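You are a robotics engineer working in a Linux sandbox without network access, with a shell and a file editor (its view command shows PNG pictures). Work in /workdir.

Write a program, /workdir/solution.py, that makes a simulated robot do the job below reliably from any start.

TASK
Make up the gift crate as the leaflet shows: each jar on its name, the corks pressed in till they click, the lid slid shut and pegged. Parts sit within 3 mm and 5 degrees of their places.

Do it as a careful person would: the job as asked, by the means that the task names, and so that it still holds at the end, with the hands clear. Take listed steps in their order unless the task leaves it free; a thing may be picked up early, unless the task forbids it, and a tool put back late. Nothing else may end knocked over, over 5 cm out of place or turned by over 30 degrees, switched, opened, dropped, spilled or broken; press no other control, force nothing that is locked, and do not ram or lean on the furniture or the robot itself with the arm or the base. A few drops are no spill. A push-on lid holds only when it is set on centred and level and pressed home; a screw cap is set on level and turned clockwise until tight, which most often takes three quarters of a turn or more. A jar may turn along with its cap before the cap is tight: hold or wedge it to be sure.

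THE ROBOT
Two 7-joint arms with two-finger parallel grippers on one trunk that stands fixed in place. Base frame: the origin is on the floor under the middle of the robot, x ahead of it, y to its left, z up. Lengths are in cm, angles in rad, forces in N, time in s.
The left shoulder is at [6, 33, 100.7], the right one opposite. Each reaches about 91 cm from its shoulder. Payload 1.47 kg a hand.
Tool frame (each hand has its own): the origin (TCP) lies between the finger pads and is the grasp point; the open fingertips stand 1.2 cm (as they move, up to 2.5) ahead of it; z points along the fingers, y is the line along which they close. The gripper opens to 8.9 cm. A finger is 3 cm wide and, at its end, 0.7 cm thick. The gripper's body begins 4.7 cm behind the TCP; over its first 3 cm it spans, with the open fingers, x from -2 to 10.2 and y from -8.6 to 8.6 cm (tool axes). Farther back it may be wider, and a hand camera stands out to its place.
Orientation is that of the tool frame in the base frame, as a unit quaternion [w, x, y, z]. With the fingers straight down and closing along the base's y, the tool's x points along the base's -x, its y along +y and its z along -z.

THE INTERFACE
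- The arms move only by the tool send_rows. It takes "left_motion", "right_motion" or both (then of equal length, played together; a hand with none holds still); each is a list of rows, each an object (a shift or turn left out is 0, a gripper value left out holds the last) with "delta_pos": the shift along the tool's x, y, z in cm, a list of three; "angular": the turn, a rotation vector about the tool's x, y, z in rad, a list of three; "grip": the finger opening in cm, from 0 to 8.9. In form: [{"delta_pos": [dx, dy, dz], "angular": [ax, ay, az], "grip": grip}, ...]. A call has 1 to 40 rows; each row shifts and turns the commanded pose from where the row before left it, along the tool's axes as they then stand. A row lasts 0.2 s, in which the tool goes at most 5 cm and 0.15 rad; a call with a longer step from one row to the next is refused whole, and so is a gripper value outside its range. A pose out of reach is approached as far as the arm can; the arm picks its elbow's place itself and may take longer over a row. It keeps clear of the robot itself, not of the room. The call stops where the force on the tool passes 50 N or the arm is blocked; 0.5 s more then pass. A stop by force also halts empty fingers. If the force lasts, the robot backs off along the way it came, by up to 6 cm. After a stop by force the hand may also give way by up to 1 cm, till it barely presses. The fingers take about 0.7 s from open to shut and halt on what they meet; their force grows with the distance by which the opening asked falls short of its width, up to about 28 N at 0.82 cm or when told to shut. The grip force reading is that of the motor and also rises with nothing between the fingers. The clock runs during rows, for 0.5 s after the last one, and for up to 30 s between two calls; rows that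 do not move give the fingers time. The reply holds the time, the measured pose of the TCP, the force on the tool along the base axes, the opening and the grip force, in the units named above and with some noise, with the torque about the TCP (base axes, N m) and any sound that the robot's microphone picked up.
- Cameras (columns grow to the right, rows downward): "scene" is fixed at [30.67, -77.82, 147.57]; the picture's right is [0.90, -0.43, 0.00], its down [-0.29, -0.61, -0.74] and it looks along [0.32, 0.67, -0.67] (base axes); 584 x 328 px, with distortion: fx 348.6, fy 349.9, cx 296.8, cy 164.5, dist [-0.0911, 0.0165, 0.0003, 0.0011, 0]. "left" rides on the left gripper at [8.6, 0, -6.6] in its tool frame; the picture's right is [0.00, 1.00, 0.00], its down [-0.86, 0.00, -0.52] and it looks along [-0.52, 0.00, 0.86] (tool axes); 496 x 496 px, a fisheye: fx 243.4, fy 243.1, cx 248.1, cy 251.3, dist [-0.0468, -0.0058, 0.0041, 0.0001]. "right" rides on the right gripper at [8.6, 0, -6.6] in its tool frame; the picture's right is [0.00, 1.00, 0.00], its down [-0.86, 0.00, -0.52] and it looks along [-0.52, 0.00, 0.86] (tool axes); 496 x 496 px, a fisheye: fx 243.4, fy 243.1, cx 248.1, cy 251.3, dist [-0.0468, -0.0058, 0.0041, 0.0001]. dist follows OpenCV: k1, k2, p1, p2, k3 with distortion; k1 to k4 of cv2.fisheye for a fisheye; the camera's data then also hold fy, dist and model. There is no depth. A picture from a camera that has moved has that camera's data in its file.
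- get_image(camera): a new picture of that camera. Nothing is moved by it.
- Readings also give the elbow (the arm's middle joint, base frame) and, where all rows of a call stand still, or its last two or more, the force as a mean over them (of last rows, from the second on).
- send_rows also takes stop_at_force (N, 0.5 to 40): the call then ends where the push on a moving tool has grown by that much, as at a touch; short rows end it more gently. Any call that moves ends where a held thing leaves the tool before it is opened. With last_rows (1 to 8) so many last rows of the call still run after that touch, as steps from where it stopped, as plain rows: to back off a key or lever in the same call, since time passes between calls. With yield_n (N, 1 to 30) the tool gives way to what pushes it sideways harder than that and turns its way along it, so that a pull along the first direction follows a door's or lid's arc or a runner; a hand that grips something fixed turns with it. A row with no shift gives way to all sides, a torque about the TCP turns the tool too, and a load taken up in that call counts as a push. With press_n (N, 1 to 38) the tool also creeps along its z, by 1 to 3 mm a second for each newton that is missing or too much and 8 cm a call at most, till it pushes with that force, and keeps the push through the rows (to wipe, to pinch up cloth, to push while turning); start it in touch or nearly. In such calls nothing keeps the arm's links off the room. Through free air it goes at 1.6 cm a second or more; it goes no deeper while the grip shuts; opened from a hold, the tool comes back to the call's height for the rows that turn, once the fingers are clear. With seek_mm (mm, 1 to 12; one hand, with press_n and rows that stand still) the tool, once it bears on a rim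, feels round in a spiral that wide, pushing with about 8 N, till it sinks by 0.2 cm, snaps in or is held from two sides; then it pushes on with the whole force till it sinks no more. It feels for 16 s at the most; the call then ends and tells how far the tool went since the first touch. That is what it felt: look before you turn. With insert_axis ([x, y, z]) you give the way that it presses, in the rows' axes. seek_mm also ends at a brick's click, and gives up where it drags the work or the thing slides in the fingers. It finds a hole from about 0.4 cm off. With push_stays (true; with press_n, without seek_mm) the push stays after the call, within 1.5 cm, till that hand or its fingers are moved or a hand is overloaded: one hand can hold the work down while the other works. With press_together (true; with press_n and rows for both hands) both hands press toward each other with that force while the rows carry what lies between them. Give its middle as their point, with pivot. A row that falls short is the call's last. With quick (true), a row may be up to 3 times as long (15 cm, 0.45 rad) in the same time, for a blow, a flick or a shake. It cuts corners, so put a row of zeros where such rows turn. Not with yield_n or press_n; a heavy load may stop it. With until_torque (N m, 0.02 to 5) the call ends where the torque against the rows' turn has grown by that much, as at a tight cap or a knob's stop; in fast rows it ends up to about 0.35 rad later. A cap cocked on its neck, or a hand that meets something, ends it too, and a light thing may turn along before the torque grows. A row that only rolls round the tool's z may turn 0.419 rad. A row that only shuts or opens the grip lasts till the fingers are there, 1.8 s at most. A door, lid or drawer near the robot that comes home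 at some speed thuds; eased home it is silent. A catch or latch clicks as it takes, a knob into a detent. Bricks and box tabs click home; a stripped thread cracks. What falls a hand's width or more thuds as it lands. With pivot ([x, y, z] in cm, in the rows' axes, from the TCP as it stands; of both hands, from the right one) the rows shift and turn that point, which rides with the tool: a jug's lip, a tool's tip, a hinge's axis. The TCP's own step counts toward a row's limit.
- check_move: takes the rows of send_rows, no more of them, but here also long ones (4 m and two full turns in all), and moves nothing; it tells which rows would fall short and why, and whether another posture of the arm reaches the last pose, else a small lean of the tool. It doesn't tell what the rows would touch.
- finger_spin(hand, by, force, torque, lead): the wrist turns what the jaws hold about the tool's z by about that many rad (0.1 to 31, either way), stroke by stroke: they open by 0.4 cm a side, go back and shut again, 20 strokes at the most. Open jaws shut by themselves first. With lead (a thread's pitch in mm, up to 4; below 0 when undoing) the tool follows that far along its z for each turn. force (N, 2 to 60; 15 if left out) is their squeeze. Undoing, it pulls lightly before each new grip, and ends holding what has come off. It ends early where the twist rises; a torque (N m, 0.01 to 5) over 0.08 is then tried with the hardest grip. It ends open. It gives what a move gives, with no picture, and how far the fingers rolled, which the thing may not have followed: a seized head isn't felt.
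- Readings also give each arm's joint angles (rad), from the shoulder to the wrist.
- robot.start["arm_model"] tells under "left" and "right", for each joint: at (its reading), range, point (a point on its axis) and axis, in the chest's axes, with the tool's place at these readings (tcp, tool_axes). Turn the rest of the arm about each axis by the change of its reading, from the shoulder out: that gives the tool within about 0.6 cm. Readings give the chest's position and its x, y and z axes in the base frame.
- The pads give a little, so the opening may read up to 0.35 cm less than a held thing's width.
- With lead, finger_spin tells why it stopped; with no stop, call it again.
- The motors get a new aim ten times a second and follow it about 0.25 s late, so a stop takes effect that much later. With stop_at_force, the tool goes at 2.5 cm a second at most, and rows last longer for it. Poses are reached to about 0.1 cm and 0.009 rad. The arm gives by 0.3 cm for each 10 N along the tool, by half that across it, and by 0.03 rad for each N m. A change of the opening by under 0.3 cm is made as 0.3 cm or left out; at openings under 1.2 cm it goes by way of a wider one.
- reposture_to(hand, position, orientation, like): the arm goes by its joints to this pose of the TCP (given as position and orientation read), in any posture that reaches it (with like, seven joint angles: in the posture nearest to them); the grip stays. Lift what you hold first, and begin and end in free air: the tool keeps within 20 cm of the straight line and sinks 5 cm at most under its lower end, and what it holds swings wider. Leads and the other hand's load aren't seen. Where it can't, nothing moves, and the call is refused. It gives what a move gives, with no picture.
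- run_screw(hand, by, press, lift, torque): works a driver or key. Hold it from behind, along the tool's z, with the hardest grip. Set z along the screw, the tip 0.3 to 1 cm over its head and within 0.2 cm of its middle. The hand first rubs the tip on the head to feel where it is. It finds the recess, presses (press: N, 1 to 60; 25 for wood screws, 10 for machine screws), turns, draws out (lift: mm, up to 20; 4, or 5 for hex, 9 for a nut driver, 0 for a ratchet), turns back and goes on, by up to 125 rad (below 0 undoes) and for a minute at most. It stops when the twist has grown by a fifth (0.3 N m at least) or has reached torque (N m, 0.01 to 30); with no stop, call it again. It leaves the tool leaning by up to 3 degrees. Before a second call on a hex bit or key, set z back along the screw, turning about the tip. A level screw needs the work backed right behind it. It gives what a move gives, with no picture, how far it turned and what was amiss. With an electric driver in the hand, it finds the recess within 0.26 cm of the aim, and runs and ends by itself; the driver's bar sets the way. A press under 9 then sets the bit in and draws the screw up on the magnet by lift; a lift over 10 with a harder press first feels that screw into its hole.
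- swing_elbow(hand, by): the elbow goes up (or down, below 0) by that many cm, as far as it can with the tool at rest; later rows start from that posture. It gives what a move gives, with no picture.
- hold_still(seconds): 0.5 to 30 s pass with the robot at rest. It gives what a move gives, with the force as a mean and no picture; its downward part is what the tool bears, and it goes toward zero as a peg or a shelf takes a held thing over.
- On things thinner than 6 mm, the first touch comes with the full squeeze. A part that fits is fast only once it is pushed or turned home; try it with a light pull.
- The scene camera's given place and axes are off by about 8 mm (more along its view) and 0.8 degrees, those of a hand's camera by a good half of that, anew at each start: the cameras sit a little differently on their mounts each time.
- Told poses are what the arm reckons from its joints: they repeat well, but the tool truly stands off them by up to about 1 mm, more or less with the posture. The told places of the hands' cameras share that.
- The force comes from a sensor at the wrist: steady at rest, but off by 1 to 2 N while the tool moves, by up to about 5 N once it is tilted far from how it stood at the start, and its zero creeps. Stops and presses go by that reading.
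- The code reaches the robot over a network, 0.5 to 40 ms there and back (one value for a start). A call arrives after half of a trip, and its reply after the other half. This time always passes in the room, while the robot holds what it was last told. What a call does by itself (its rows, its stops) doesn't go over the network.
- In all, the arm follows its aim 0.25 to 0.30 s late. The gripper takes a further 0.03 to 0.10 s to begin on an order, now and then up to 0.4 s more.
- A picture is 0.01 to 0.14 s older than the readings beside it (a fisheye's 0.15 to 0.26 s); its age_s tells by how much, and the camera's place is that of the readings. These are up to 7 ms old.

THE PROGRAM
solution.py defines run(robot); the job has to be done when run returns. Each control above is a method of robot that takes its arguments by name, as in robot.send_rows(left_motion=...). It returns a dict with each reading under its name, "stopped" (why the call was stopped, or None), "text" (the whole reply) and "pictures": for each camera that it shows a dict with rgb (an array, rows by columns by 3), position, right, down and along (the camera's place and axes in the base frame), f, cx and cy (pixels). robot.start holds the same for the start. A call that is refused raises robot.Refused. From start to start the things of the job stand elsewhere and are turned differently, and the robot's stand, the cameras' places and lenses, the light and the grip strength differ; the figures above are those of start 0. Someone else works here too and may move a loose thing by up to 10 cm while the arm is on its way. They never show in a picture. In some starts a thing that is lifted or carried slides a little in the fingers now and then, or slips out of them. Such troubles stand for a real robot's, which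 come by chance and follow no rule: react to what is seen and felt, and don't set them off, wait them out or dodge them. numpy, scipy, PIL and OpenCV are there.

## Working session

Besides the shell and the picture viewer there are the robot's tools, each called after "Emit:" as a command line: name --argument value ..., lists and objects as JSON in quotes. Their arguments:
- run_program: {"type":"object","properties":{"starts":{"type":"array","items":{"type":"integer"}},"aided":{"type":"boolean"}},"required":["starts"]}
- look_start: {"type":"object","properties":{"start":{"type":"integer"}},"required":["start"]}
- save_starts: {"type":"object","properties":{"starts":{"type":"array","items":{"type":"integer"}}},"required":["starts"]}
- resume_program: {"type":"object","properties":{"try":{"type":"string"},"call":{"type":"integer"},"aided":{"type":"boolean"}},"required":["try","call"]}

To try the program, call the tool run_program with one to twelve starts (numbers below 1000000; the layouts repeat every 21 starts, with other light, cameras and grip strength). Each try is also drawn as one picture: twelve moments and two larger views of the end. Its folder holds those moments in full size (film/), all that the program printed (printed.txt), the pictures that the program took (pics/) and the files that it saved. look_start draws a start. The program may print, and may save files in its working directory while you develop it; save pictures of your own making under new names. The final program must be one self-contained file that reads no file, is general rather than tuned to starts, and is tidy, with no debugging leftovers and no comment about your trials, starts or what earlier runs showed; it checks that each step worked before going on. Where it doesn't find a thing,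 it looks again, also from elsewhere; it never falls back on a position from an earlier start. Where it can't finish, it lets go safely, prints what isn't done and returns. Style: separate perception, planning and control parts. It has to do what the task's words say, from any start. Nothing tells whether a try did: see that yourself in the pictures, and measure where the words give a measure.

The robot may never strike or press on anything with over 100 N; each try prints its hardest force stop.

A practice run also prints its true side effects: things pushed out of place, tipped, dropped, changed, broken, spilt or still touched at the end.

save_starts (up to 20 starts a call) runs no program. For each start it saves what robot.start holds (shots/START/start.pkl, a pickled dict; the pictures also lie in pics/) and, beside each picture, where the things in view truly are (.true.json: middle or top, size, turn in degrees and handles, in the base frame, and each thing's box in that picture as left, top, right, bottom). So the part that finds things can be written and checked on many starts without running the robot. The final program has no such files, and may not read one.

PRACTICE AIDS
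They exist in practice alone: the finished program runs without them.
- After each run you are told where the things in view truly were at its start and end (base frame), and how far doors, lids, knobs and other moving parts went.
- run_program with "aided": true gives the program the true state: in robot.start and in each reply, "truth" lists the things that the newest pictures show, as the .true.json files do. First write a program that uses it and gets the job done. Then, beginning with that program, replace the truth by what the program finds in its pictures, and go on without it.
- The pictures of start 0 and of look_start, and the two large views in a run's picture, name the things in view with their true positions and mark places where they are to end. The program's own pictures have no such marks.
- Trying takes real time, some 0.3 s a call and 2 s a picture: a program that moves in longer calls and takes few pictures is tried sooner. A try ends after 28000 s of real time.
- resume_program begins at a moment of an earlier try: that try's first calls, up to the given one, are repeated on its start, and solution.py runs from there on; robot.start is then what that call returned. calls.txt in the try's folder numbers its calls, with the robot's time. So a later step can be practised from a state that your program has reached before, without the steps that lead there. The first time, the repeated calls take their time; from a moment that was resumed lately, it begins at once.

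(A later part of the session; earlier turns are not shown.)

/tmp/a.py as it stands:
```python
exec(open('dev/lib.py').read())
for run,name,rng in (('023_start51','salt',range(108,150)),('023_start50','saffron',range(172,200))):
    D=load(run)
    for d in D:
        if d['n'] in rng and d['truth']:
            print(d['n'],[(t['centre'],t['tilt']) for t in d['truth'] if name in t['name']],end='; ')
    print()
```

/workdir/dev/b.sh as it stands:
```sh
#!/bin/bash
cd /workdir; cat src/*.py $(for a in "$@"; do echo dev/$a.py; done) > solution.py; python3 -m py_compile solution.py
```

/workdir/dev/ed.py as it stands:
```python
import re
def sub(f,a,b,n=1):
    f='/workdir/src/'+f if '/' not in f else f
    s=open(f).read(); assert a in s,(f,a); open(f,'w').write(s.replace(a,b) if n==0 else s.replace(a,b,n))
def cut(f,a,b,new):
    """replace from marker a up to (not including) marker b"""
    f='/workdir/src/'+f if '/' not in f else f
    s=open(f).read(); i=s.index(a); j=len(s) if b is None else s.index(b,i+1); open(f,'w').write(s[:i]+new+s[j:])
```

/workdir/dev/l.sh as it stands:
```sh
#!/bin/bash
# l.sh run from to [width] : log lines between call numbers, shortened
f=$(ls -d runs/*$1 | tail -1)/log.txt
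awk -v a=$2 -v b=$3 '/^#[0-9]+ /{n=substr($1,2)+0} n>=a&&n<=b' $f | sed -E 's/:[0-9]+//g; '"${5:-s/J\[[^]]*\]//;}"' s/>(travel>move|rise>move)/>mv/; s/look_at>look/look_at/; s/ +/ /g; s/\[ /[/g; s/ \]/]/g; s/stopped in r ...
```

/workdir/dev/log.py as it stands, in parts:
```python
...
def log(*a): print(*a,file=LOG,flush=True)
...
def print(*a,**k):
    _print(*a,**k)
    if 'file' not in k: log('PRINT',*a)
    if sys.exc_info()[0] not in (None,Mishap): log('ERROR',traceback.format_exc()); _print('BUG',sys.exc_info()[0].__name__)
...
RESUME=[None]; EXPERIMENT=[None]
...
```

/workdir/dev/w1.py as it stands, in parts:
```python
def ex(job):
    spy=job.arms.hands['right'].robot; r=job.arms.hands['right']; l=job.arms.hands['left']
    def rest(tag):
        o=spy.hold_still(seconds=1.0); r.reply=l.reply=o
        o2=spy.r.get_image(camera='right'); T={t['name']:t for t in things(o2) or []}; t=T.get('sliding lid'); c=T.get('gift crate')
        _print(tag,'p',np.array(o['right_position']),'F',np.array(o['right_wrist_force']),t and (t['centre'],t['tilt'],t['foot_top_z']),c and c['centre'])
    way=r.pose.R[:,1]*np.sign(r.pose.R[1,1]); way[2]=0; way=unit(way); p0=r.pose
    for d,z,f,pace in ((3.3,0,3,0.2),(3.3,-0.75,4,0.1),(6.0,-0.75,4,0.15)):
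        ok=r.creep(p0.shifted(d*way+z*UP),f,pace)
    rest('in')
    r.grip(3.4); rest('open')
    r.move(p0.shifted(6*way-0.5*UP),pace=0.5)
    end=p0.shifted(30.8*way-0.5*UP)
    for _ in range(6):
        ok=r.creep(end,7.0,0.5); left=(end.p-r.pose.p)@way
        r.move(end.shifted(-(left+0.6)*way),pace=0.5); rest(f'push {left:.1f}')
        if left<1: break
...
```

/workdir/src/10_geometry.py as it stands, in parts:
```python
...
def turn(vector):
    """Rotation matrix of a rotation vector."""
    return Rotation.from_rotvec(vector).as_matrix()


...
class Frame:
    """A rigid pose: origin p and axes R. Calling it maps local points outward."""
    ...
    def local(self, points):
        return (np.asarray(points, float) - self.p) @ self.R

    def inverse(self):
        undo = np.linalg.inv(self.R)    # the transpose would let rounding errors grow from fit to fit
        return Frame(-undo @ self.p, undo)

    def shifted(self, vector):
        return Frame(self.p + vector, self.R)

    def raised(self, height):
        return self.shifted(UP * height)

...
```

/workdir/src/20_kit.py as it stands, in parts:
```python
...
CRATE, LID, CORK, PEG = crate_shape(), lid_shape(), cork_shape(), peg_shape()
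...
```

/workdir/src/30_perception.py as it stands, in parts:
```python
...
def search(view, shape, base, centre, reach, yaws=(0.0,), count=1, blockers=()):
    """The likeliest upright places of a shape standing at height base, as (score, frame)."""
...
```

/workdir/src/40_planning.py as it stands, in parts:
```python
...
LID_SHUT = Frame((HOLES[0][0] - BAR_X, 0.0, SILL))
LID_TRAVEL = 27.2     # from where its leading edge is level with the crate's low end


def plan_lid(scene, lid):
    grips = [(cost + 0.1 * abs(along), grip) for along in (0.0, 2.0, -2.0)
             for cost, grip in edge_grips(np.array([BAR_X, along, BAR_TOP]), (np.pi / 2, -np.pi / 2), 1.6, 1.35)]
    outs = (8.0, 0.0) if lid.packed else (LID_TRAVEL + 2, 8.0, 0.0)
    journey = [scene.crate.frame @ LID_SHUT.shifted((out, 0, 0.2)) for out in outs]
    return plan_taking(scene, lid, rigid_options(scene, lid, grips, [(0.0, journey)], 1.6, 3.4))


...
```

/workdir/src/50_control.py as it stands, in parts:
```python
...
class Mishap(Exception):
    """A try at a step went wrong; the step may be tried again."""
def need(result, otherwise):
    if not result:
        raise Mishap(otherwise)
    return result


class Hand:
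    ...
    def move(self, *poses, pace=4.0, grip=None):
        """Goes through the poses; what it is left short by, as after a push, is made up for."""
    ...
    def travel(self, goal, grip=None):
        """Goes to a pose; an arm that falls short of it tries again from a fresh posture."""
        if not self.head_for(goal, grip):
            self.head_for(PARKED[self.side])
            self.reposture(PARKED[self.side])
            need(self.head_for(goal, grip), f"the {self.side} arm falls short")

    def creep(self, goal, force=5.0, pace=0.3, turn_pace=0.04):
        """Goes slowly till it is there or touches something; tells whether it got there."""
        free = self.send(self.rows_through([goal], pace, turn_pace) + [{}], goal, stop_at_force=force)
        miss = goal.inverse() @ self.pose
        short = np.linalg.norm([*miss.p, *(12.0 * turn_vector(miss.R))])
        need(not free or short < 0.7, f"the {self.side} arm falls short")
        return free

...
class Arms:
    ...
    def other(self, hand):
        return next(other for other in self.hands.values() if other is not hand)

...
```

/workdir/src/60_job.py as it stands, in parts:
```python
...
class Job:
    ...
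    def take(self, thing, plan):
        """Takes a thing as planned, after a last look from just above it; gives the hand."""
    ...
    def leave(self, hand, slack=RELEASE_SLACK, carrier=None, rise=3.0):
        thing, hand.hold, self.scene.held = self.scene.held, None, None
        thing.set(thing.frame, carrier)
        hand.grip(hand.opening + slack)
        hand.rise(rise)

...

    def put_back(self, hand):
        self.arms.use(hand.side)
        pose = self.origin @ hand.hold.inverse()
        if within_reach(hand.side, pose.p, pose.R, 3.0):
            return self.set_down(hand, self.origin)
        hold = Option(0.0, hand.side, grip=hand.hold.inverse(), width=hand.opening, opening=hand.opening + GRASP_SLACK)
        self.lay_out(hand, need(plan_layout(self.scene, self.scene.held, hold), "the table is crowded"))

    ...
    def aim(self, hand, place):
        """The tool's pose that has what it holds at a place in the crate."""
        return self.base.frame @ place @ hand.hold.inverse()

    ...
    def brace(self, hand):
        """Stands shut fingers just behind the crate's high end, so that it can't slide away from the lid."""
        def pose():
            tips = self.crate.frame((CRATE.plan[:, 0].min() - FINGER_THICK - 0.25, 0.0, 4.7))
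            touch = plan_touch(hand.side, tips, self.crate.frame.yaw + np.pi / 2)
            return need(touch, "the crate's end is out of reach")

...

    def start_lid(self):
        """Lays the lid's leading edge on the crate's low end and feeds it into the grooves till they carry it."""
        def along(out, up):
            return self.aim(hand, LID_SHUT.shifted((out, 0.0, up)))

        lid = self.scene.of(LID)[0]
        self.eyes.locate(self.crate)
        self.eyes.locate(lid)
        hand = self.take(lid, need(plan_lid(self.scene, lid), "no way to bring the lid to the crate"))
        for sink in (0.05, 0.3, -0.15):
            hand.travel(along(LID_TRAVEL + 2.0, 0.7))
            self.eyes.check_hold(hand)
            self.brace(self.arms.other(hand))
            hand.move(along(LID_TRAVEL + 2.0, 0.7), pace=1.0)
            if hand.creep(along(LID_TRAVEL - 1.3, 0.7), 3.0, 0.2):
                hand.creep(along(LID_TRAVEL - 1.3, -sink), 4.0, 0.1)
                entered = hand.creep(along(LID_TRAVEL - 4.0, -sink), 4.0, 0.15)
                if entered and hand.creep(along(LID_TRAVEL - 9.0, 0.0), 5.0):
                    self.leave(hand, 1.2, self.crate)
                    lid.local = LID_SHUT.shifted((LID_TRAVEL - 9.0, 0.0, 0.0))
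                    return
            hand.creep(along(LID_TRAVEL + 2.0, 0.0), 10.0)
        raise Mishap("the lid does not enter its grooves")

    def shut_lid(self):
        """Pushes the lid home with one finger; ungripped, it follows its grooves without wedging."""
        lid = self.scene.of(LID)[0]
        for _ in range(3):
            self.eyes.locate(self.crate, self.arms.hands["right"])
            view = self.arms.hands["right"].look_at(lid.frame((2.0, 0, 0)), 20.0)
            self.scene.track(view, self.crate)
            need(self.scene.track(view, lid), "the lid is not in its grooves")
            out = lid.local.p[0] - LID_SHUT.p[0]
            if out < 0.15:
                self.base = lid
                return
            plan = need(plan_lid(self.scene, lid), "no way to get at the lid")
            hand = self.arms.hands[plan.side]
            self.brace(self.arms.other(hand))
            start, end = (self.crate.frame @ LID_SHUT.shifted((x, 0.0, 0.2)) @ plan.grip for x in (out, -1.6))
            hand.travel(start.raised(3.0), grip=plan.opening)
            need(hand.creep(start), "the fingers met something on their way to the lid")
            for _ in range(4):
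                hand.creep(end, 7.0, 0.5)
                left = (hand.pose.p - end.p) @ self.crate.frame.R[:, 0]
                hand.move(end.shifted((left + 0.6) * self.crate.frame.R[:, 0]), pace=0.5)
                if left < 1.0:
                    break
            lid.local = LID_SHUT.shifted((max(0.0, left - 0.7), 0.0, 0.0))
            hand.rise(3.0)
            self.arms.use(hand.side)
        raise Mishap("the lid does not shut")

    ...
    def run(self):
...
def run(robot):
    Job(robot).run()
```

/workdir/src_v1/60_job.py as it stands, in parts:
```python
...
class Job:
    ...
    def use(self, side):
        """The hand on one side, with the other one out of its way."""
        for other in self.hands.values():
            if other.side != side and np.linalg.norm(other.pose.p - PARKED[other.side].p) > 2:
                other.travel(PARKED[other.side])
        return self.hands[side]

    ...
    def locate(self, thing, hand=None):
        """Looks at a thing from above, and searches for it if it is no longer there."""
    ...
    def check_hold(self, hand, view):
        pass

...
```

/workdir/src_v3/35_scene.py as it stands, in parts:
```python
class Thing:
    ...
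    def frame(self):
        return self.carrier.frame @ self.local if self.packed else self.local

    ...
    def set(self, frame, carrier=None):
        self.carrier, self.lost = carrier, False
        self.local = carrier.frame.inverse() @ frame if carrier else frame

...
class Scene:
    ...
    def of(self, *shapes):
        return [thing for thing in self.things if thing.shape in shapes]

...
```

```bash
cd /workdir && cp -r src src_v4 && python3 - <<'E'
exec(open('dev/ed.py').read())
sub('40_planning.py','''LID_TRAVEL = 27.2     # from where its leading edge is level with the crate's low end

''','''LID_TRAVEL = 27.2     # from where its leading edge is level with the crate's low end
LID_BORNE = 3.2       # from this depth on, the grooves carry it


def lid_depth(scene, lid):
    """How far the lid has gone into the crate; 0 unless its leading edge is in line with the grooves."""
    edge = (scene.crate.frame @ LID_SHUT).local(lid.frame((-LID_TRAVEL / 2, 0.0, 0.0)))
    return LID_TRAVEL / 2 - edge[0] if np.abs(edge[1:]).max() < 1.2 and lid.frame.tilt < 0.15 else 0.0

''')
sub('60_job.py','''    def put_back(self, hand):
        self.arms.use(hand.side)
''','''    def put_back(self, hand):
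        if self.scene.held.shape is LID and self.release_lid(hand, self.scene.held):
            return
        self.arms.use(hand.side)
''')
cut('60_job.py','    def start_lid(self):','    def shut_lid(self):','''    def lid_at(self, hand, depth, up=0.0):
        return self.aim(hand, LID_SHUT.shifted((LID_TRAVEL - depth, 0.0, up)))

    def feed_lid(self, hand, up):
        """Pushes the lid in hand under the grooves' lips; it wedges there if it has slid in the fingers."""
        for _ in range(2):
            if hand.creep(self.lid_at(hand, 4.0, up), 4.0, 0.15):
                return True
            self.eyes.check_hold(hand)
            hand.move(self.lid_at(hand, lid_depth(self.scene, self.scene.held) - 0.3, up), pace=0.2)
        return False

    def release_lid(self, hand, lid):
        """Leaves the lid to the grooves if it is far enough in them; tells whether it is."""
        depth = lid_depth(self.scene, lid)
        if depth > LID_BORNE:
            if hand:
                self.leave(hand, 1.2)
            lid.set(self.crate.frame @ LID_SHUT.shifted((LID_TRAVEL - depth, 0.0, 0.0)), self.crate)
        return lid.packed

    def start_lid(self):
        """Lays the lid's leading edge on the crate's low end and feeds it into the grooves till they carry it."""
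        lid = self.scene.of(LID)[0]
        if self.release_lid(None, lid):
            return
        self.eyes.locate(self.crate)
        self.eyes.locate(lid)
        hand = self.take(lid, need(plan_lid(self.scene, lid), "no way to bring the lid to the crate"))
        for up in (-0.05, -0.3, 0.15):
            hand.travel(self.lid_at(hand, -2.0, 0.7))
            self.eyes.check_hold(hand)
            self.brace(self.arms.other(hand))
            hand.move(self.lid_at(hand, -2.0, 0.7), pace=1.0)
            if hand.creep(self.lid_at(hand, 1.3, 0.7), 3.0, 0.2):
                hand.creep(self.lid_at(hand, 1.3, up), 4.0, 0.1)
                if self.feed_lid(hand, up):
                    hand.creep(self.lid_at(hand, 9.0), 5.0)
                    return self.release_lid(hand, lid)
            hand.creep(self.lid_at(hand, -2.0), 10.0)
        raise Mishap("the lid does not enter its grooves")

''')
E
grep -n "def track" -A10 src/35_scene.py | head -5; grep -n "def find_anywhere" -B2 -A45 src/33_fallen.py
```

```text
105:    def track(self, view, thing, reach=0.6):
106-        """Fits a thing anew near where it was; tells whether the view shows it there."""
107-        blockers = self.solids(thing) + (self.held.solids() if self.held else [])
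108-        fit = fit_standing(view, thing.shape, thing.frame, reach, blockers)
109-        sure = fit.share > 0.62 and fit.count >= 15 and fit.doubt[:2].max() < (0.05 if thing is self.crate else 0.2)
182-
183-
184:def find_anywhere(views, shape, known, stands, centre):
185-    """How sure the views are that a part lies near a point, and its frame; known solids come with their colours."""
186-    solids = [solid for solid, _ in known]
187-    hard = Relief([solid.grown(-0.1) for solid in solids if solid not in stands], 0.0)
188-    soft = Relief([Solid(solid.frame, solid.half + (0.35, 0.35, 0.0), solid.round) for solid in solids], 0.0)
189-    relief, fits, seen = Relief(solids, -0.1), [], []
190-    for score, frame in seek_fallen(views, shape, known, hard, soft, centre, 12.0):
191-        middle = frame(shape.sketch.middle)
192-        if all(np.linalg.norm(middle - other) > 0.6 for other in seen) and len(seen) < 3:
193-            fit = fit_fallen(views, shape, frame, solids, hard, relief)
194-            fits, seen = fits + [(score * min(1.0, fit.share / 0.8) ** 2, fit.frame)], seen + [middle]
195-    score, frame = max(fits, key=lambda fit: fit[0])
196-    return score, slots_up(views, shape, frame, solids) if len(shape.slots) else frame
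```

```bash
cd /workdir && python3 - <<'E'
exec(open('dev/ed.py').read())
sub('60_job.py','''- 0.3, up), pace=0.2)
        return False
''','''- 0.3, up), pace=0.2)
        need(hand.creep(self.lid_at(hand, 1.3, up), 3.0), "the lid sticks in its grooves")
        return False
''')
E
cat > dev/w2.py <<'E'
RESUME[0]=('032_start90',485)
DZ,ROLL,BLIND=0.6,0,0
def ex(job):
    ch=job.eyes.check_hold; n=[0]
    def check(h):
        if job.scene.held.shape is not LID: return ch(h)
        n[0]+=1
        if n[0]==1:
            ch(h); f=h.pose@h.hold
            tcp=Frame(h.pose.p,h.pose.R); f=(tcp@Frame((0,0,0),Rotation.from_rotvec([0,np.radians(ROLL),0]).as_matrix())@tcp.inverse()@f).raised(DZ)
            h.hold=h.pose.inverse()@f; job.scene.held.set(f)
        elif not BLIND: ch(h)
    job.eyes.check_hold=check; job.run()
EXPERIMENT[0]=ex
E
dev/b.sh log w2
```

```text
(no output)
```

Emit:
resume_program --try "032_start90" --call 485 --aided true

```text
start 90: the program ran to its end; ended at 1217 s after 103 calls; force stops 0; side effects: none; picture: runs/040_start90/film.png
truly, at the start (base frame, cm): gift crate middle [70.8, -3.1, 77.7], turned -90.0 degrees; long divider middle [55.8, -3.3, 76.2], turned -101.0 degrees; short divider middle [58.5, -28.4, 76.2], turned 0.0 degrees; short divider middle [58.5, -32.8, 76.2], turned 0.0 degrees; short divider middle [58.4, -37.2, 76.2], turned 0.0 degrees; pesto jar middle [86.0, 28.1, 76.6], turned -114.0 degrees; olive jar middle [78.7, 32.9, 76.6], turned -116.0 degrees; pepper jar middle [85.7, 18.1, 76.6], turned -81.0 degrees; honey jar middle [74.7, 19.3, 76.6], turned -69.0 degrees; salt jar middle [67.9, 38.2, 76.1], turned -110.0 degrees; chilli jar middle [67.1, 29.2, 76.1], turned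 -63.0 degrees; juniper jar middle [74.5, 26.1, 76.1], turned -83.0 degrees; saffron jar middle [67.2, 19.8, 76.1], turned -85.0 degrees; sliding lid middle [73.6, -37.1, 75.0], turned -91.0 degrees; lid peg middle [56.1, -49.4, 76.6], turned -80.0 degrees; lid peg middle [60.0, -48.7, 76.6], turned -80.0 degrees
truly, at the end (base frame, cm): gift crate middle [70.9, -1.8, 77.7], turned -90.0 degrees; sliding lid middle [70.9, -2.3, 81.4], turned -90.0 degrees; lid peg middle [74.8, -15.0, 81.4], turned -65.0 degrees; lid peg middle [66.7, -15.0, 81.4], turned -65.0 degrees; peg block middle [58.0, -49.0, 75.3], turned 10.0 degrees; divider rack middle [58.5, -32.9, 74.8], turned -1.0 degrees; divider rest middle [55.9, -3.4, 74.8], turned -102.0 degrees
The crate is made up.
VERDICT jars 8 max 0.14 lid,pegs [ 0.9 -0.   7.4] [13.6  3.9  7.4] [13.6 -4.2  7.4]
cpu 7 pics 18 calls 587
```

```bash
cd /workdir && dev/l.sh 040_start90 493 530 150
```

```text
#493 1017s r take>creep>creep p[73.43 -49.88 77.24] a[-1 0 -0] F[1.4 -0.6 0.3] w3.35 g0.0 
#494 1019s r take>close_on>grip p[73.42 -49.88 77.25] a[-1 0 -0] F[1.3 -0.6 -0.3] w1.61 g27.8 
#495 1021s r take>mv p[73.45 -49.92 79.2] a[-1 0 -0] F[1.5 -0.5 -0.7] w1.61 g27.8 
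#496 1023s r travel>head_for>move p[71.08 -45.52 84.27] a[0 0 0] F[1.2 -0.6 -0.7] w1.61 g28.2 
#497 PIC 3 r check>check_hold>look held lid off [-0.15 0.05 0.82] tilt 0
 fit wood15 [71.11 -32.75 81.08] y-90.0 t0.4 moved [-0.14 0 -0.12] n195 sh0.82 dbt0.04 sliding lid err [0.21 -0.05]
#498 1027s l look_at>head_for>move p[63.84 -0.91 90.16] a[-14 10 -0] F[0.3 -0.4 0.6] w8.89 g0.1 
#499 PIC 4 l brace>look_at held lid off [-0.15 0.05 0.22] tilt 0
 fit wood16 [70.81 -2.76 74] y-89.6 t0.0 moved [-0.03 -0.01 0] n378 sh1.00 dbt0.01 gift crate err [0.01 -0.06]
#500 1030s l brace>travel>head_for>move p[70.68 12.49 86.24] a[0 0 -0] F[0.3 0.3 0.4] w0.0 g22.7 
#501 1033s l brace>creep>creep p[70.74 12.5 81.32] a[0 0 0] F[0.1 0.2 0.3] w0.0 g23.0 
#502 1034s r start_lid>move p[71.14 -45.53 83.65] a[0 0 0] F[1.4 -0.7 -0.8] w1.61 g27.4 
#503 1038s r creep>creep p[71.14 -42.28 83.68] a[0 0 0] F[1.2 -0.9 -1.2] w1.61 g28.3 
#504 1041s r creep>creep p[71.16 -42.3 82.94] a[0 0 0] F[1.3 -1.3 0.8] w1.61 g28.4 
#505 1046s r feed_lid>creep>creep p[71.08 -39.78 82.98] a[0 0 0] F[1.8 -4 1.4] w1.61 g27.4 
#506 1048s r creep>creep p[71.1 -38.81 83.03] a[1 0 0] F[1.3 1.6 1.5] w1.61 g27.6 TOUCH
#507 1049s r release_lid>leave>grip p[71.08 -39.09 82.91] a[1 0 0] F[1.5 -0.5 0] w2.76 g0.0 
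#508 1051s r release_lid>leave>mv p[71.09 -39.06 85.89] a[1 0 0] F[1.5 -0.4 -0.4] w2.76 g0.0 
STEP 43 the lid after call 508
#509 1054s l use>park>head_for>move p[58.15 42.25 96.29] a[0 6 0] F[0.3 -0.1 0.5] w0.0 g22.9 
#510 1055s l use>park>head_for>move p[58 41.95 96.15] a[0 6 -0] F[0.2 -0.1 0.5] w0.0 g22.3 
#511 1056s r look_at>head_for>move p[71.08 -39.11 86.07] a[1 0 0] F[1.5 -0.9 0.1] w2.76 g0.0 
#512 1060s r look_at>head_for>move p[63.78 -4.33 87.91] a[12 10 -0] F[1.4 -0.6 0.5] w8.84 g0.1 
#513 PIC 5 r locate>glance>look_at 
 fit wood16 [70.8 -2.32 74] y-90.4 t0.0 moved [0 0.45 0] n286 sh1.00 dbt0.02 gift crate err [0.1 -0.22]
 fit wood16 [70.8 -2.32 74] y-90.4 t0.0 moved [0 0.03 0] n286 sh1.00 dbt0.02 gift crate err [0.1 -0.22]
#514 1063s r look_at>head_for>move p[63.26 -27.88 92.38] a[2 10 -0] F[1 -0.5 0.1] w8.84 g0.1 
#515 PIC 6 r shut_lid>look_at 
 fit wood16 [70.84 -1.85 74] y-90.4 t0.0 moved [0.03 0.33 0] n142 sh0.88 dbt0.69 gift crate err [0.13 0.25]
 fit wood15 [70.85 -25.73 80.3] y-89.0 t0.0 moved [0.22 -0.14 0] n248 sh0.72 dbt0.02 sliding lid err [0.05 0.27]
 fit wood15 [70.85 -25.73 80.3] y-89.0 t0.0 moved [0.23 0.07 0] n248 sh0.72 dbt0.02 sliding lid err [0.05 0.27]
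 plan_taking right c0.0 w1.6/3.4 [12.76 0 3.08] z[0 0 -1] y[1 0 0] of 24 0.0s
#516 1067s l look_at>head_for>move p[63.65 -0.6 90.22] a[-14 10 -0] F[0.4 -0.3 0.4] w8.89 g0.0 
#517 PIC 7 l brace>look_at 
 fit wood16 [70.79 -2.25 74] y-90.2 t0.0 moved [-0.02 0 0] n294 sh1.00 dbt0.02 gift crate err [0.09 -0.15]
#518 1069s l brace>travel>head_for>move p[70.82 12.91 86.36] a[0 0 0] F[0.2 0.3 0.5] w0.0 g23.3 
#519 1072s l brace>creep>creep p[70.81 12.91 81.31] a[0 0 0] F[0.2 0.4 0.6] w0.0 g22.9 
#520 1075s r travel>head_for>move p[70.6 -38.4 86.64] a[0 0 -0] F[1.2 -0.9 0] w3.43 g0.0 
#521 1078s r creep>creep p[70.64 -38.4 83.66] a[0 0 -0] F[1 -0.6 0.3] w3.43 g0.0 
#522 1080s r creep>creep p[70.69 -37 83.66] a[0 0 -0] F[1 -0.5 -0.3] w3.43 g0.0 TOUCH
#523 1081s r shut_lid>move p[70.67 -37.65 83.72] a[0 0 0] F[1.2 -0.6 0.2] w3.43 g0.0 
#524 1084s r creep>creep p[70.68 -35.43 83.75] a[0 0 -0] F[1.2 -0.8 0.1] w3.43 g0.2 TOUCH
#525 1085s r shut_lid>move p[70.59 -36.07 83.65] a[0 0 1] F[1.3 -0.6 0] w3.43 g0.0 
#526 1088s r creep>creep p[70.65 -33.49 83.78] a[-1 0 0] F[0.9 -0.5 -0.4] w3.43 g0.0 TOUCH
#527 1089s r shut_lid>move p[70.65 -34.12 83.61] a[0 0 0] F[1.1 -0.6 0.1] w3.43 g0.1 
#528 1098s r creep>creep p[70.54 -14.83 83.68] a[0 0 0] F[1.2 -0.6 -0.1] w3.43 g0.3 
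#529 1099s r creep>creep p[70.62 -14.34 83.73] a[0 0 0] F[1.2 -0.8 0] w3.43 g0.1 
#530 1101s r shut_lid>move p[70.58 -14.97 83.69] a[0 0 0] F[1.1 -0.7 -0.1] w3.43 g0.1 
```

```bash
cd /workdir && grep -n "^def turn\|    def __init__" src/10_geometry.py | head; sed -n '/^class Frame/,/^class /p' src/10_geometry.py | head -60; cat dev/pv.py | head -30; python3 - <<'E'
import glob,re
out=[]
for f in sorted(glob.glob('/workdir/runs/03[25]*/log.txt')):
    L=open(f).read().split('\n')
    for i,l in enumerate(L):
        if re.search(r'shut_lid:\d+>look_at',l) and 'PIC' in l and 'brace' not in l:
            m=[x for x in L[i+1:i+5] if 'wood15' in x]
            out.append(re.search(r'sh([\d.]+)',m[0]).group(1)); break
print(out)
E
```

```text
18:def turn(vector):
23:def turn_z(angle):
28:def turned(points, axes):
33:def turn_vector(matrix):
44:    def __init__(self, p=(0.0, 0.0, 0.0), R=None):
87:    def __init__(self, frame, half, round=False):
class Frame:
    """A rigid pose: origin p and axes R. Calling it maps local points outward."""

    def __init__(self, p=(0.0, 0.0, 0.0), R=None):
        self.p = np.array(p, float)
        self.R = np.eye(3) if R is None else np.array(R, float)

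    @staticmethod
    def upright(x, y, z, yaw=0.0):
        return Frame((x, y, z), turn_z(yaw))

    def __call__(self, points):
        return np.asarray(points, float) @ self.R.T + self.p

    def __matmul__(self, other):
        return Frame(self(other.p), self.R @ other.R)

    def local(self, points):
        return (np.asarray(points, float) - self.p) @ self.R

    def inverse(self):
        undo = np.linalg.inv(self.R)    # the transpose would let rounding errors grow from fit to fit
        return Frame(-undo @ self.p, undo)

    def shifted(self, vector):
        return Frame(self.p + vector, self.R)

    def raised(self, height):
        return self.shifted(UP * height)

    def nudged(self, step):
        """The frame after a shift step[:3] and a turn step[3:6] in its own axes."""
        return self @ Frame(step[:3], turn(step[3:6]))

    @property
    def yaw(self):
        return heading(self.R[:, 0])

    @property
    def tilt(self):
        return float(np.arccos(np.clip(self.R[2, 2], -1.0, 1.0)))


class Solid:
# pv.py run scale cols n1 n2 ... : show logged pictures
exec(open('/workdir/dev/lib.py').read())
D=load(sys.argv[1]); ims=[]
for n in sys.argv[4:]:
    im=raw(V(D[int(n)]),float(sys.argv[2])); cv2.putText(im,n,(5,20),0,0.7,(255,255,0),2); ims.append(im)
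sheet('v/a.png',ims,int(sys.argv[3]))
['1.00', '0.98', '1.00', '0.97', '1.00', '1.00', '1.00', '1.00', '1.00', '0.99', '1.00', '0.99', '0.99', '1.00', '1.00', '0.99']
```

```bash
cd /workdir && python3 - <<'E'
exec(open('dev/ed.py').read())
sub('40_planning.py','''def plan_lid(scene, lid):''','''def lid_borne(depth):
    """The lid's place in the crate when it is part way in; the grooves' play lets its far end droop."""
    sill = Frame((depth - LID_TRAVEL / 2, 0.0, 0.0))
    return LID_SHUT @ Frame((LID_TRAVEL / 2, 0.0, 0.0), turn((0.0, 0.1 / depth, 0.0))) @ sill.inverse()


def plan_lid(scene, lid):''')
sub('60_job.py','self.crate.frame @ LID_SHUT.shifted((LID_TRAVEL - depth, 0.0, 0.0)), self.crate)','self.crate.frame @ lid_borne(depth), self.crate)')
sub('60_job.py','''            for _ in range(4):
                hand.creep(end, 7.0, 0.5)''','''            for _ in range(6):
                hand.creep(end, 7.0, 0.5)''')
E
sed -i 's/^DZ,ROLL,BLIND=.*/DZ,ROLL,BLIND=1.1,0,0/' dev/w2.py; dev/b.sh log w2; cat src/*.py > /tmp/s.py; python3 -c "
exec(open('/tmp/s.py').read())
f=lid_borne(4.0); print(f.p, f((-13.6,0,0)), f((13.6,0,0)))"
```

```text
[24.03700016  0.          6.060025  ] [10.44124993  0.          6.39998958] [37.63275038  0.          5.72006041]
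```

Emit:
resume_program --try "032_start90" --call 485 --aided true

```text
start 90: the program ran to its end; ended at 1222 s after 103 calls; force stops 0; side effects: none; picture: runs/041_start90/film.png
truly, at the start (base frame, cm): gift crate middle [70.8, -3.1, 77.7], turned -90.0 degrees; long divider middle [55.8, -3.3, 76.2], turned -101.0 degrees; short divider middle [58.5, -28.4, 76.2], turned 0.0 degrees; short divider middle [58.5, -32.8, 76.2], turned 0.0 degrees; short divider middle [58.4, -37.2, 76.2], turned 0.0 degrees; pesto jar middle [86.0, 28.1, 76.6], turned -114.0 degrees; olive jar middle [78.7, 32.9, 76.6], turned -116.0 degrees; pepper jar middle [85.7, 18.1, 76.6], turned -81.0 degrees; honey jar middle [74.7, 19.3, 76.6], turned -69.0 degrees; salt jar middle [67.9, 38.2, 76.1], turned -110.0 degrees; chilli jar middle [67.1, 29.2, 76.1], turned -63.0 degrees; juniper jar middle [74.5, 26.1, 76.1], turned -83.0 degrees; saffron jar middle [67.2, 19.8, 76.1], turned -85.0 degrees; sliding lid middle [73.6, -37.1, 75.0], turned -91.0 degrees; lid peg middle [56.1, -49.4, 76.6], turned -80.0 degrees; lid peg middle [60.0, -48.7, 76.6], turned -80.0 degrees
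truly, at the end (base frame, cm): gift crate middle [70.8, -2.6, 77.7], turned -90.0 degrees; sliding lid middle [70.8, -3.0, 81.4], turned -90.0 degrees; lid peg middle [74.9, -15.8, 81.5], turned -64.0 degrees; lid peg middle [66.9, -15.9, 81.5], turned -64.0 degrees; peg block middle [58.0, -49.0, 75.3], turned 10.0 degrees; divider rack middle [58.5, -32.9, 74.8], turned -1.0 degrees; divider rest middle [55.9, -3.4, 74.8], turned -102.0 degrees
The crate is made up.
VERDICT jars 1 max 0.14 lid,pegs [ 0.8 -0.   7.4] [13.6  4.1  7.5] [13.7 -3.9  7.5] [ 46.8 -12.8   1.3]
cpu 8 pics 20 calls 587
```

```bash
cd /workdir && dev/l.sh 041_start90 502 535 130
```

```text
#502 1035s r start_lid>move p[71.06 -45.53 83.19] a[1 0 0] F[1.4 -0.7 -0.9] w1.61 g28.8 
#503 1038s r creep>creep p[71.07 -43.42 83.12] a[1 0 0] F[1.6 -0.8 -0.7] w1.61 g27.8 TOUCH
#504 1041s r creep>creep p[71.16 -45.61 82.54] a[1 0 0] F[1.2 -0.7 -0.9] w1.61 g27.8 
#505 1042s r travel>head_for>move p[71.15 -45.56 83.21] a[1 0 0] F[1.1 -0.4 -1.1] w1.61 g27.8 
#506 PIC 5 r check>check_hold>look held lid off [-0.12 0 -0.29] tilt 0
 fit wood15 [71.04 -32.8 79.93] y-89.4 t0.1 moved [-0.13 0 -0.07] n212 sh0.89 dbt0.04 sliding lid err [0.14 0]
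#507 1045s l look_at>head_for>move p[70.83 12.53 85.39] a[0 0 0] F[0.1 0 0.5] w0.0 g20.0 
#508 1047s l look_at>head_for>move p[63.68 -0.93 90.13] a[-15 10 -0] F[0.5 -0.3 0.6] w8.89 g0.1 
#509 PIC 6 l brace>look_at held lid off [-0.14 0 0.76] tilt 0
 fit wood16 [70.81 -2.57 74] y-89.4 t0.0 moved [0.03 0.05 0] n379 sh1.00 dbt0.01 gift crate err [0.01 -0.07]
#510 1049s l brace>travel>head_for>move p[70.69 12.7 86.25] a[0 0 0] F[0.1 0.3 0.3] w0.0 g22.6 
#511 1052s l brace>creep>creep p[70.72 12.63 81.26] a[0 0 0] F[0.1 0.2 0.5] w0.0 g22.5 
#512 1054s r start_lid>move p[71.17 -45.34 84.3] a[1 0 0] F[1.4 -0.5 -1.1] w1.61 g27.4 
#513 1059s r creep>creep p[71.21 -42 84.29] a[1 0 0] F[1.5 -0.7 -0.8] w1.61 g27.9 
#514 1062s r creep>creep p[71.19 -42.07 83.32] a[1 0 0] F[0.9 -1.2 0.7] w1.61 g28.0 
#515 1067s r feed_lid>creep>creep p[71.21 -39.31 83.25] a[1 0 -0] F[0.9 -0.7 0.4] w1.61 g28.0 
#516 1072s r creep>creep p[71.1 -34.29 83.56] a[1 0 -0] F[1.3 -0.6 -1.1] w1.61 g27.9 
#517 1073s r release_lid>leave>grip p[71.12 -34.29 83.59] a[1 0 -0] F[1.1 -0.6 -0.3] w2.83 g0.1 
#518 1075s r release_lid>leave>mv p[71.17 -34.27 86.61] a[1 0 -0] F[0.9 -0.6 0] w2.83 g0.1 
STEP 43 the lid after call 518
#519 1078s l use>park>head_for>move p[57.97 42.07 96.19] a[0 6 -0] F[0.3 -0.1 0.4] w0.0 g22.8 
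#520 1081s r look_at>head_for>move p[63.74 -4.08 88.13] a[12 10 0] F[1.4 -1 -0.1] w8.89 g0.0 
#521 PIC 7 r locate>glance>look_at 
 fit wood16 [70.83 -2.57 74] y-89.6 t0.0 moved [0.02 0 0] n294 sh1.00 dbt0.02 gift crate err [0.03 -0.07]
#522 1084s r look_at>head_for>move p[63.71 -24.09 92.42] a[4 10 -0] F[1.2 -0.7 -0.1] w8.89 g0.1 
#523 PIC 8 r shut_lid>look_at 
 fit wood16 [70.86 -2.67 74] y-89.6 t0.0 moved [0.04 -0.24 0] n158 sh1.00 dbt0.54 gift crate err [0.06 -0.17]
 fit wood15 [70.91 -21.55 80.25] y-89.6 t0.6 moved [-0.04 -0.07 0] n322 sh1.00 dbt0.01 
 plan_taking right c0.0 w1.6/3.4 [12.76 0 3.08] z[0 0 -1] y[1 0 0] of 24 0.0s
#524 1088s l look_at>head_for>move p[63.73 -0.71 90.12] a[-14 10 0] F[0.3 -0.3 0.7] w8.89 g0.1 
#525 PIC 9 l brace>look_at 
 fit wood16 [70.8 -2.53 74] y-89.4 t0.0 moved [-0.02 0.04 0] n292 sh1.00 dbt0.01 gift crate err [0.01 -0.03]
#526 1090s l brace>travel>head_for>move p[70.61 12.7 86.29] a[0 0 0] F[-0.1 0.2 0.5] w0.0 g22.8 
#527 1094s l brace>creep>creep p[70.64 12.67 81.22] a[0 0 0] F[0 0.3 0.5] w0.0 g22.5 
#528 1096s r travel>head_for>move p[71.14 -34.27 86.74] a[0 0 -0] F[1.2 -0.7 -0.4] w3.43 g0.1 
#529 1099s r creep>creep p[71.14 -34.25 83.73] a[0 0 -0] F[0.8 -0.7 0] w3.43 g0.0 
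#530 1108s r creep>creep p[70.98 -15.09 83.73] a[0 0 -0] F[0.7 -1.2 -0.1] w3.43 g0.2 
#531 1109s r creep>creep p[70.98 -14.78 83.69] a[0 0 -0] F[1.1 -4.7 -0.6] w3.51 g1.6 
#532 1110s r shut_lid>move p[71.02 -15.2 83.77] a[0 0 0] F[1 -0.6 -0.1] w3.43 g0.0 
#533 1112s r shut_lid>mv p[70.97 -15.22 86.74] a[0 0 0] F[0.9 -0.5 0.1] w3.43 g0.2 
#534 1116s l use>park>head_for>move p[57.9 41.99 96.17] a[0 6 0] F[0.2 -0.3 0.6] w0.0 g23.0 
#535 1118s r look_at>head_for>move p[63.66 -4.09 88.19] a[12 10 0] F[0.8 -0.5 -0.2] w8.89 g0.0 
```

```bash
cd /workdir && cat > dev/w2.py <<'E'
RESUME[0]=('032_start90',485)
DZ,ROLL,BLIND=1.1,0,0
def ex(job):
    fl=job.feed_lid; n=[0]; ch=job.eyes.check_hold
    def feed(h,up):
        n[0]+=1
        if n[0]==1:
            f=h.pose@h.hold
            tcp=Frame(h.pose.p,h.pose.R); f=(tcp@Frame((0,0,0),Rotation.from_rotvec([0,np.radians(ROLL),0]).as_matrix())@tcp.inverse()@f).raised(DZ)
            h.hold=h.pose.inverse()@f; job.scene.held.set(f); h.move(job.lid_at(h,1.3,up),pace=0.2)
            if BLIND: job.eyes.check_hold=lambda h:None
        try: return fl(h,up)
        finally: job.eyes.check_hold=ch
    job.feed_lid=feed; job.last=44; job.run()
EXPERIMENT[0]=ex
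E
dev/b.sh log w2
```

```text
(no output)
```

Emit:
resume_program --try "032_start90" --call 485 --aided true

```text
start 90: the program ran to its end; ended at 1144 s after 64 calls; force stops 0; side effects: none; picture: runs/042_start90/film.png
truly, at the start (base frame, cm): gift crate middle [70.8, -3.1, 77.7], turned -90.0 degrees; long divider middle [55.8, -3.3, 76.2], turned -101.0 degrees; short divider middle [58.5, -28.4, 76.2], turned 0.0 degrees; short divider middle [58.5, -32.8, 76.2], turned 0.0 degrees; short divider middle [58.4, -37.2, 76.2], turned 0.0 degrees; pesto jar middle [86.0, 28.1, 76.6], turned -114.0 degrees; olive jar middle [78.7, 32.9, 76.6], turned -116.0 degrees; pepper jar middle [85.7, 18.1, 76.6], turned -81.0 degrees; honey jar middle [74.7, 19.3, 76.6], turned -69.0 degrees; salt jar middle [67.9, 38.2, 76.1], turned -110.0 degrees; chilli jar middle [67.1, 29.2, 76.1], turned -63.0 degrees; juniper jar middle [74.5, 26.1, 76.1], turned -83.0 degrees; saffron jar middle [67.2, 19.8, 76.1], turned -85.0 degrees; sliding lid middle [73.6, -37.1, 75.0], turned -91.0 degrees; lid peg middle [56.1, -49.4, 76.6], turned -80.0 degrees; lid peg middle [60.0, -48.7, 76.6], turned -80.0 degrees
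truly, at the end (base frame, cm): gift crate middle [70.8, -2.7, 77.7], turned -90.0 degrees; long divider middle [70.8, -2.3, 76.4], turned -90.0 degrees; short divider middle [70.8, -2.3, 76.4], turned 0.0 degrees; short divider middle [70.8, 4.0, 76.4], turned 0.0 degrees; short divider middle [70.9, -8.7, 76.4], turned 0.0 degrees; pesto jar middle [74.0, 7.2, 77.2], turned -113.0 degrees; olive jar middle [73.9, 0.9, 77.2], turned -131.0 degrees; pepper jar middle [73.9, -5.5, 77.2], turned -88.0 degrees; salt jar middle [67.5, 7.2, 76.7], turned -152.0 degrees; chilli jar middle [67.7, 0.9, 76.7], turned -64.0 degrees; juniper jar middle [67.7, -5.5, 76.7], turned -81.0 degrees; sliding lid middle [70.8, -3.1, 81.4], turned -90.0 degrees; lid peg middle [56.1, -49.4, 76.6], turned -80.0 degrees; lid peg middle [60.0, -48.7, 76.6], turned -80.0 degrees; cork middle [67.7, -5.5, 79.0], turned -97.0 degrees; cork middle [67.7, 0.9, 79.0], turned -131.0 degrees
The crate is made up.
VERDICT jars 6 max 0.14 lid,pegs [ 0.8 -0.   7.4] [ 47.1 -14.7   2.6] [ 46.4 -10.8   2.6]
cpu 9 pics 14 calls 548
```

```bash
cd /workdir && dev/l.sh 042_start90 504 530 130
```

```text
#504 1041s r creep>creep p[71.16 -42.24 83.57] a[0 0 0] F[0.9 -1.2 0.2] w1.61 g28.2 
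#505 1044s r feed>move p[71.15 -42.21 82.52] a[0 0 0] F[1.3 -0.9 0.9] w1.64 g28.3 
#506 1048s r feed>feed_lid>creep>creep p[71.08 -40.4 82.56] a[0 0 0] F[1.2 0.2 0.4] w1.64 g27.7 TOUCH
#507 PIC 5 r feed>feed_lid>check_hold>look held lid off [-0.09 0.03 0.28] tilt 3
 fit wood15 [70.93 -27.63 79.63] y-89.7 t2.9 moved [-0.13 0 -0.18] n110 sh0.48 dbt0.04 
#508 1050s r feed>feed_lid>move p[71.14 -40.77 82.38] a[0 0 1] F[1.5 -0.2 1.2] w1.64 g28.0 
#509 1053s r feed>feed_lid>creep>creep p[71.12 -40.28 82.42] a[0 0 0] F[1.7 -2 0.7] w1.64 g27.8 TOUCH
#510 PIC 6 r feed>feed_lid>check_hold>look held lid off [-0.13 0.01 0.3] tilt 3
 fit wood15 [70.93 -27.51 79.53] y-89.7 t2.8 moved [-0.04 0 -0.05] n105 sh0.47 dbt0.04 
#511 1055s r feed>feed_lid>move p[71.15 -40.59 82.42] a[1 0 -0] F[1.9 -0.3 1.5] w1.64 g28.2 
#512 1058s r feed>feed_lid>creep>creep p[71.15 -42.33 82.39] a[1 0 -0] F[0.7 -0.2 0.6] w1.64 g28.2 
#513 1061s r creep>creep p[71.16 -45.62 82.43] a[1 0 -0] F[1.6 -0.7 -0.5] w1.61 g27.7 
#514 1062s r travel>head_for>move p[71.25 -45.55 83.17] a[1 0 -0] F[1.2 -0.7 -1.1] w1.61 g28.4 
#515 PIC 7 r start_lid>check_hold>look held lid off [-0.21 0.01 -0.2] tilt 0
 fit wood15 [71.09 -32.81 79.79] y-89.4 t0.6 moved [-0.18 0 -0.14] n208 sh0.86 dbt0.03 
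#516 1065s l look_at>head_for>move p[70.76 12.37 85.32] a[0 0 0] F[0.2 0.1 0.6] w0.0 g22.5 
#517 1067s l look_at>head_for>move p[63.79 -0.96 90.15] a[-14 10 0] F[0.5 -0.3 0.5] w8.89 g0.1 
#518 PIC 8 l brace>look_at held lid off [-0.19 0.01 0.9] tilt 0
 fit wood16 [70.81 -2.51 74] y-89.5 t0.0 moved [0.03 0.23 0] n379 sh1.00 dbt0.01 gift crate err [0.01 -0.01]
 fit wood16 [70.81 -2.51 74] y-89.5 t0.0 moved [0.03 0.02 0] n379 sh1.00 dbt0.01 gift crate err [0.01 -0.01]
#519 1070s l brace>travel>head_for>move p[70.72 12.68 86.31] a[0 0 -0] F[-0.1 0.2 0.5] w0.0 g22.9 
#520 1073s l brace>creep>creep p[70.75 12.67 81.26] a[0 0 -0] F[0.2 0.5 0.4] w0.0 g22.7 
#521 1075s r start_lid>move p[71.2 -45.3 84.34] a[1 1 -0] F[1 -0.9 -0.8] w1.61 g27.9 
#522 1080s r creep>creep p[71.13 -41.99 84.23] a[0 1 -0] F[1.6 -0.7 -0.9] w1.61 g27.9 
#523 1083s r creep>creep p[71.16 -42.08 83.33] a[1 0 0] F[1.3 -1 0.8] w1.61 g28.7 
#524 1088s r feed>feed_lid>creep>creep p[71.11 -39.28 83.3] a[1 0 -0] F[1.3 -0.7 -0.3] w1.61 g27.8 
#525 1092s r creep>creep p[71.03 -34.31 83.64] a[0 1 -0] F[1.2 -0.9 -0.7] w1.61 g27.4 
#526 1093s r release_lid>leave>grip p[71.03 -34.31 83.64] a[0 1 -0] F[1 -0.8 0.1] w2.83 g0.0 
#527 1095s r release_lid>leave>mv p[71.06 -34.28 86.64] a[0 1 -0] F[1.1 -0.7 -0.2] w2.83 g0.0 
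STEP 43 the lid after call 527
#528 1099s l use>park>head_for>move p[58.01 41.96 96.19] a[0 6 0] F[0.2 -0.3 0.5] w0.0 g23.3 
#529 1102s r look_at>head_for>move p[63.5 -4.06 88.17] a[13 10 0] F[0.8 -1 -0.1] w8.89 g0.1 
#530 PIC 9 r locate>glance>look_at 
 fit wood16 [70.79 -2.57 74] y-89.7 t0.0 moved [-0.02 0.01 0] n293 sh1.00 dbt0.02 gift crate err [-0.01 -0.07]
```

```bash
cd /workdir && python3 - <<'E'
exec(open('dev/ed.py').read())
cut('60_job.py','    def feed_lid(self, hand, up):','    def release_lid(','''    def feed_lid(self, hand, up):
        """Feeds the lid in hand into the grooves; tells whether it entered, and else draws it back gently."""
        if hand.creep(self.lid_at(hand, 1.3, 0.7), 3.0, 0.2):
            hand.creep(self.lid_at(hand, 1.3, up), 4.0, 0.1)
            if hand.creep(self.lid_at(hand, 4.0, up), 4.0, 0.15):
                hand.creep(self.lid_at(hand, 9.0), 5.0)    # it stops short if it has slid in the fingers
                return True
        hand.move(hand.pose.shifted(0.3 * self.crate.frame.R[:, 0]), pace=0.3)
        need(hand.creep(self.lid_at(hand, -2.0, 0.2), 3.0, 0.15), "the lid sticks in its grooves")
        return False

''')
cut('60_job.py','''            if hand.creep(self.lid_at(hand, 1.3, 0.7), 3.0, 0.2):
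                hand.creep(self.lid_at(hand, 1.3, up), 4.0, 0.1)
                if self.feed_lid''','        raise Mishap("the lid does not enter','''            if self.feed_lid(hand, up):
                return self.release_lid(hand, lid)
''')
sub('40_planning.py','LID_BORNE = 3.2 ','LID_BORNE = 2.5 ')
E
sed -n '/def lid_at/,/def shut_lid/p' src/60_job.py
cat > dev/w2.py <<'E'
RESUME[0]=('032_start90',485)
DZ,ROLL=0.8,0
def ex(job):
    h=job.arms.hands['right']; cr=h.creep; n=[0]
    def creep(goal,force=5.0,pace=0.3,*a):
        if force==4.0 and pace==0.15 and job.scene.held and job.scene.held.shape is LID and not n[0]:
            n[0]=1; f=h.pose@h.hold
            tcp=Frame(h.pose.p,h.pose.R); f=(tcp@Frame((0,0,0),Rotation.from_rotvec([0,np.radians(ROLL),0]).as_matrix())@tcp.inverse()@f).raised(DZ)
            h.hold=h.pose.inverse()@f; job.scene.held.set(f); h.move(job.lid_at(h,1.3,-0.05),pace=0.2); goal=job.lid_at(h,4.0,-0.05)
        return cr(goal,force,pace,*a)
    h.creep=creep; job.last=44; job.run()
EXPERIMENT[0]=ex
E
dev/b.sh log w2
```

```text
    def lid_at(self, hand, depth, up=0.0):
        return self.aim(hand, LID_SHUT.shifted((LID_TRAVEL - depth, 0.0, up)))

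    def feed_lid(self, hand, up):
        """Feeds the lid in hand into the grooves; tells whether it entered, and else draws it back gently."""
        if hand.creep(self.lid_at(hand, 1.3, 0.7), 3.0, 0.2):
            hand.creep(self.lid_at(hand, 1.3, up), 4.0, 0.1)
            if hand.creep(self.lid_at(hand, 4.0, up), 4.0, 0.15):
                hand.creep(self.lid_at(hand, 9.0), 5.0)    # it stops short if it has slid in the fingers
                return True
        hand.move(hand.pose.shifted(0.3 * self.crate.frame.R[:, 0]), pace=0.3)
        need(hand.creep(self.lid_at(hand, -2.0, 0.2), 3.0, 0.15), "the lid sticks in its grooves")
        return False

    def release_lid(self, hand, lid):
        """Leaves the lid to the grooves if it is far enough in them; tells whether it is."""
        depth = lid_depth(self.scene, lid)
        if depth > LID_BORNE:
            if hand:
                self.leave(hand, 1.2)
            lid.set(self.crate.frame @ lid_borne(depth), self.crate)
        return lid.packed

    def start_lid(self):
        """Lays the lid's leading edge on the crate's low end and feeds it into the grooves till they carry it."""
        lid = self.scene.of(LID)[0]
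        if self.release_lid(None, lid):
            return
        self.eyes.locate(self.crate)
        self.eyes.locate(lid)
        hand = self.take(lid, need(plan_lid(self.scene, lid), "no way to bring the lid to the crate"))
        for up in (-0.05, -0.3, 0.15):
            hand.travel(self.lid_at(hand, -2.0, 0.7))
            self.eyes.check_hold(hand)
            self.brace(self.arms.other(hand))
            hand.move(self.lid_at(hand, -2.0, 0.7), pace=1.0)
            if self.feed_lid(hand, up):
                return self.release_lid(hand, lid)
        raise Mishap("the lid does not enter its grooves")

    def shut_lid(self):
```

Emit:
resume_program --try "032_start90" --call 485 --aided true

```text
start 90: the program ran to its end; ended at 1139 s after 59 calls; force stops 0; side effects: none; picture: runs/043_start90/film.png
truly, at the start (base frame, cm): gift crate middle [70.8, -3.1, 77.7], turned -90.0 degrees; long divider middle [55.8, -3.3, 76.2], turned -101.0 degrees; short divider middle [58.5, -28.4, 76.2], turned 0.0 degrees; short divider middle [58.5, -32.8, 76.2], turned 0.0 degrees; short divider middle [58.4, -37.2, 76.2], turned 0.0 degrees; pesto jar middle [86.0, 28.1, 76.6], turned -114.0 degrees; olive jar middle [78.7, 32.9, 76.6], turned -116.0 degrees; pepper jar middle [85.7, 18.1, 76.6], turned -81.0 degrees; honey jar middle [74.7, 19.3, 76.6], turned -69.0 degrees; salt jar middle [67.9, 38.2, 76.1], turned -110.0 degrees; chilli jar middle [67.1, 29.2, 76.1], turned -63.0 degrees; juniper jar middle [74.5, 26.1, 76.1], turned -83.0 degrees; saffron jar middle [67.2, 19.8, 76.1], turned -85.0 degrees; sliding lid middle [73.6, -37.1, 75.0], turned -91.0 degrees; lid peg middle [56.1, -49.4, 76.6], turned -80.0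 degrees; lid peg middle [60.0, -48.7, 76.6], turned -80.0 degrees
truly, at the end (base frame, cm): gift crate middle [70.8, -2.7, 77.7], turned -90.0 degrees; long divider middle [70.8, -2.3, 76.4], turned -90.0 degrees; short divider middle [70.8, -2.3, 76.4], turned 0.0 degrees; short divider middle [70.8, 4.1, 76.4], turned 0.0 degrees; short divider middle [70.9, -8.7, 76.4], turned 0.0 degrees; pesto jar middle [74.0, 7.3, 77.2], turned -113.0 degrees; olive jar middle [74.0, 1.0, 77.2], turned -131.0 degrees; pepper jar middle [73.9, -5.5, 77.2], turned -88.0 degrees; salt jar middle [67.6, 7.3, 76.7], turned -152.0 degrees; chilli jar middle [67.7, 0.9, 76.7], turned -64.0 degrees; juniper jar middle [67.7, -5.5, 76.7], turned -81.0 degrees; sliding lid middle [70.8, -3.1, 81.4], turned -90.0 degrees; lid peg middle [56.1, -49.4, 76.6], turned -80.0 degrees; lid peg middle [60.0, -48.7, 76.6], turned -80.0 degrees; cork middle [67.7, -5.5, 79.0], turned -97.0 degrees; cork middle [67.7, 0.9, 79.0], turned -131.0 degrees
The crate is made up.
VERDICT jars 6 max 0.10 lid,pegs [ 0.8 -0.   7.4] [ 47.1 -14.7   2.6] [ 46.4 -10.8   2.6]
cpu 7 pics 12 calls 543
```

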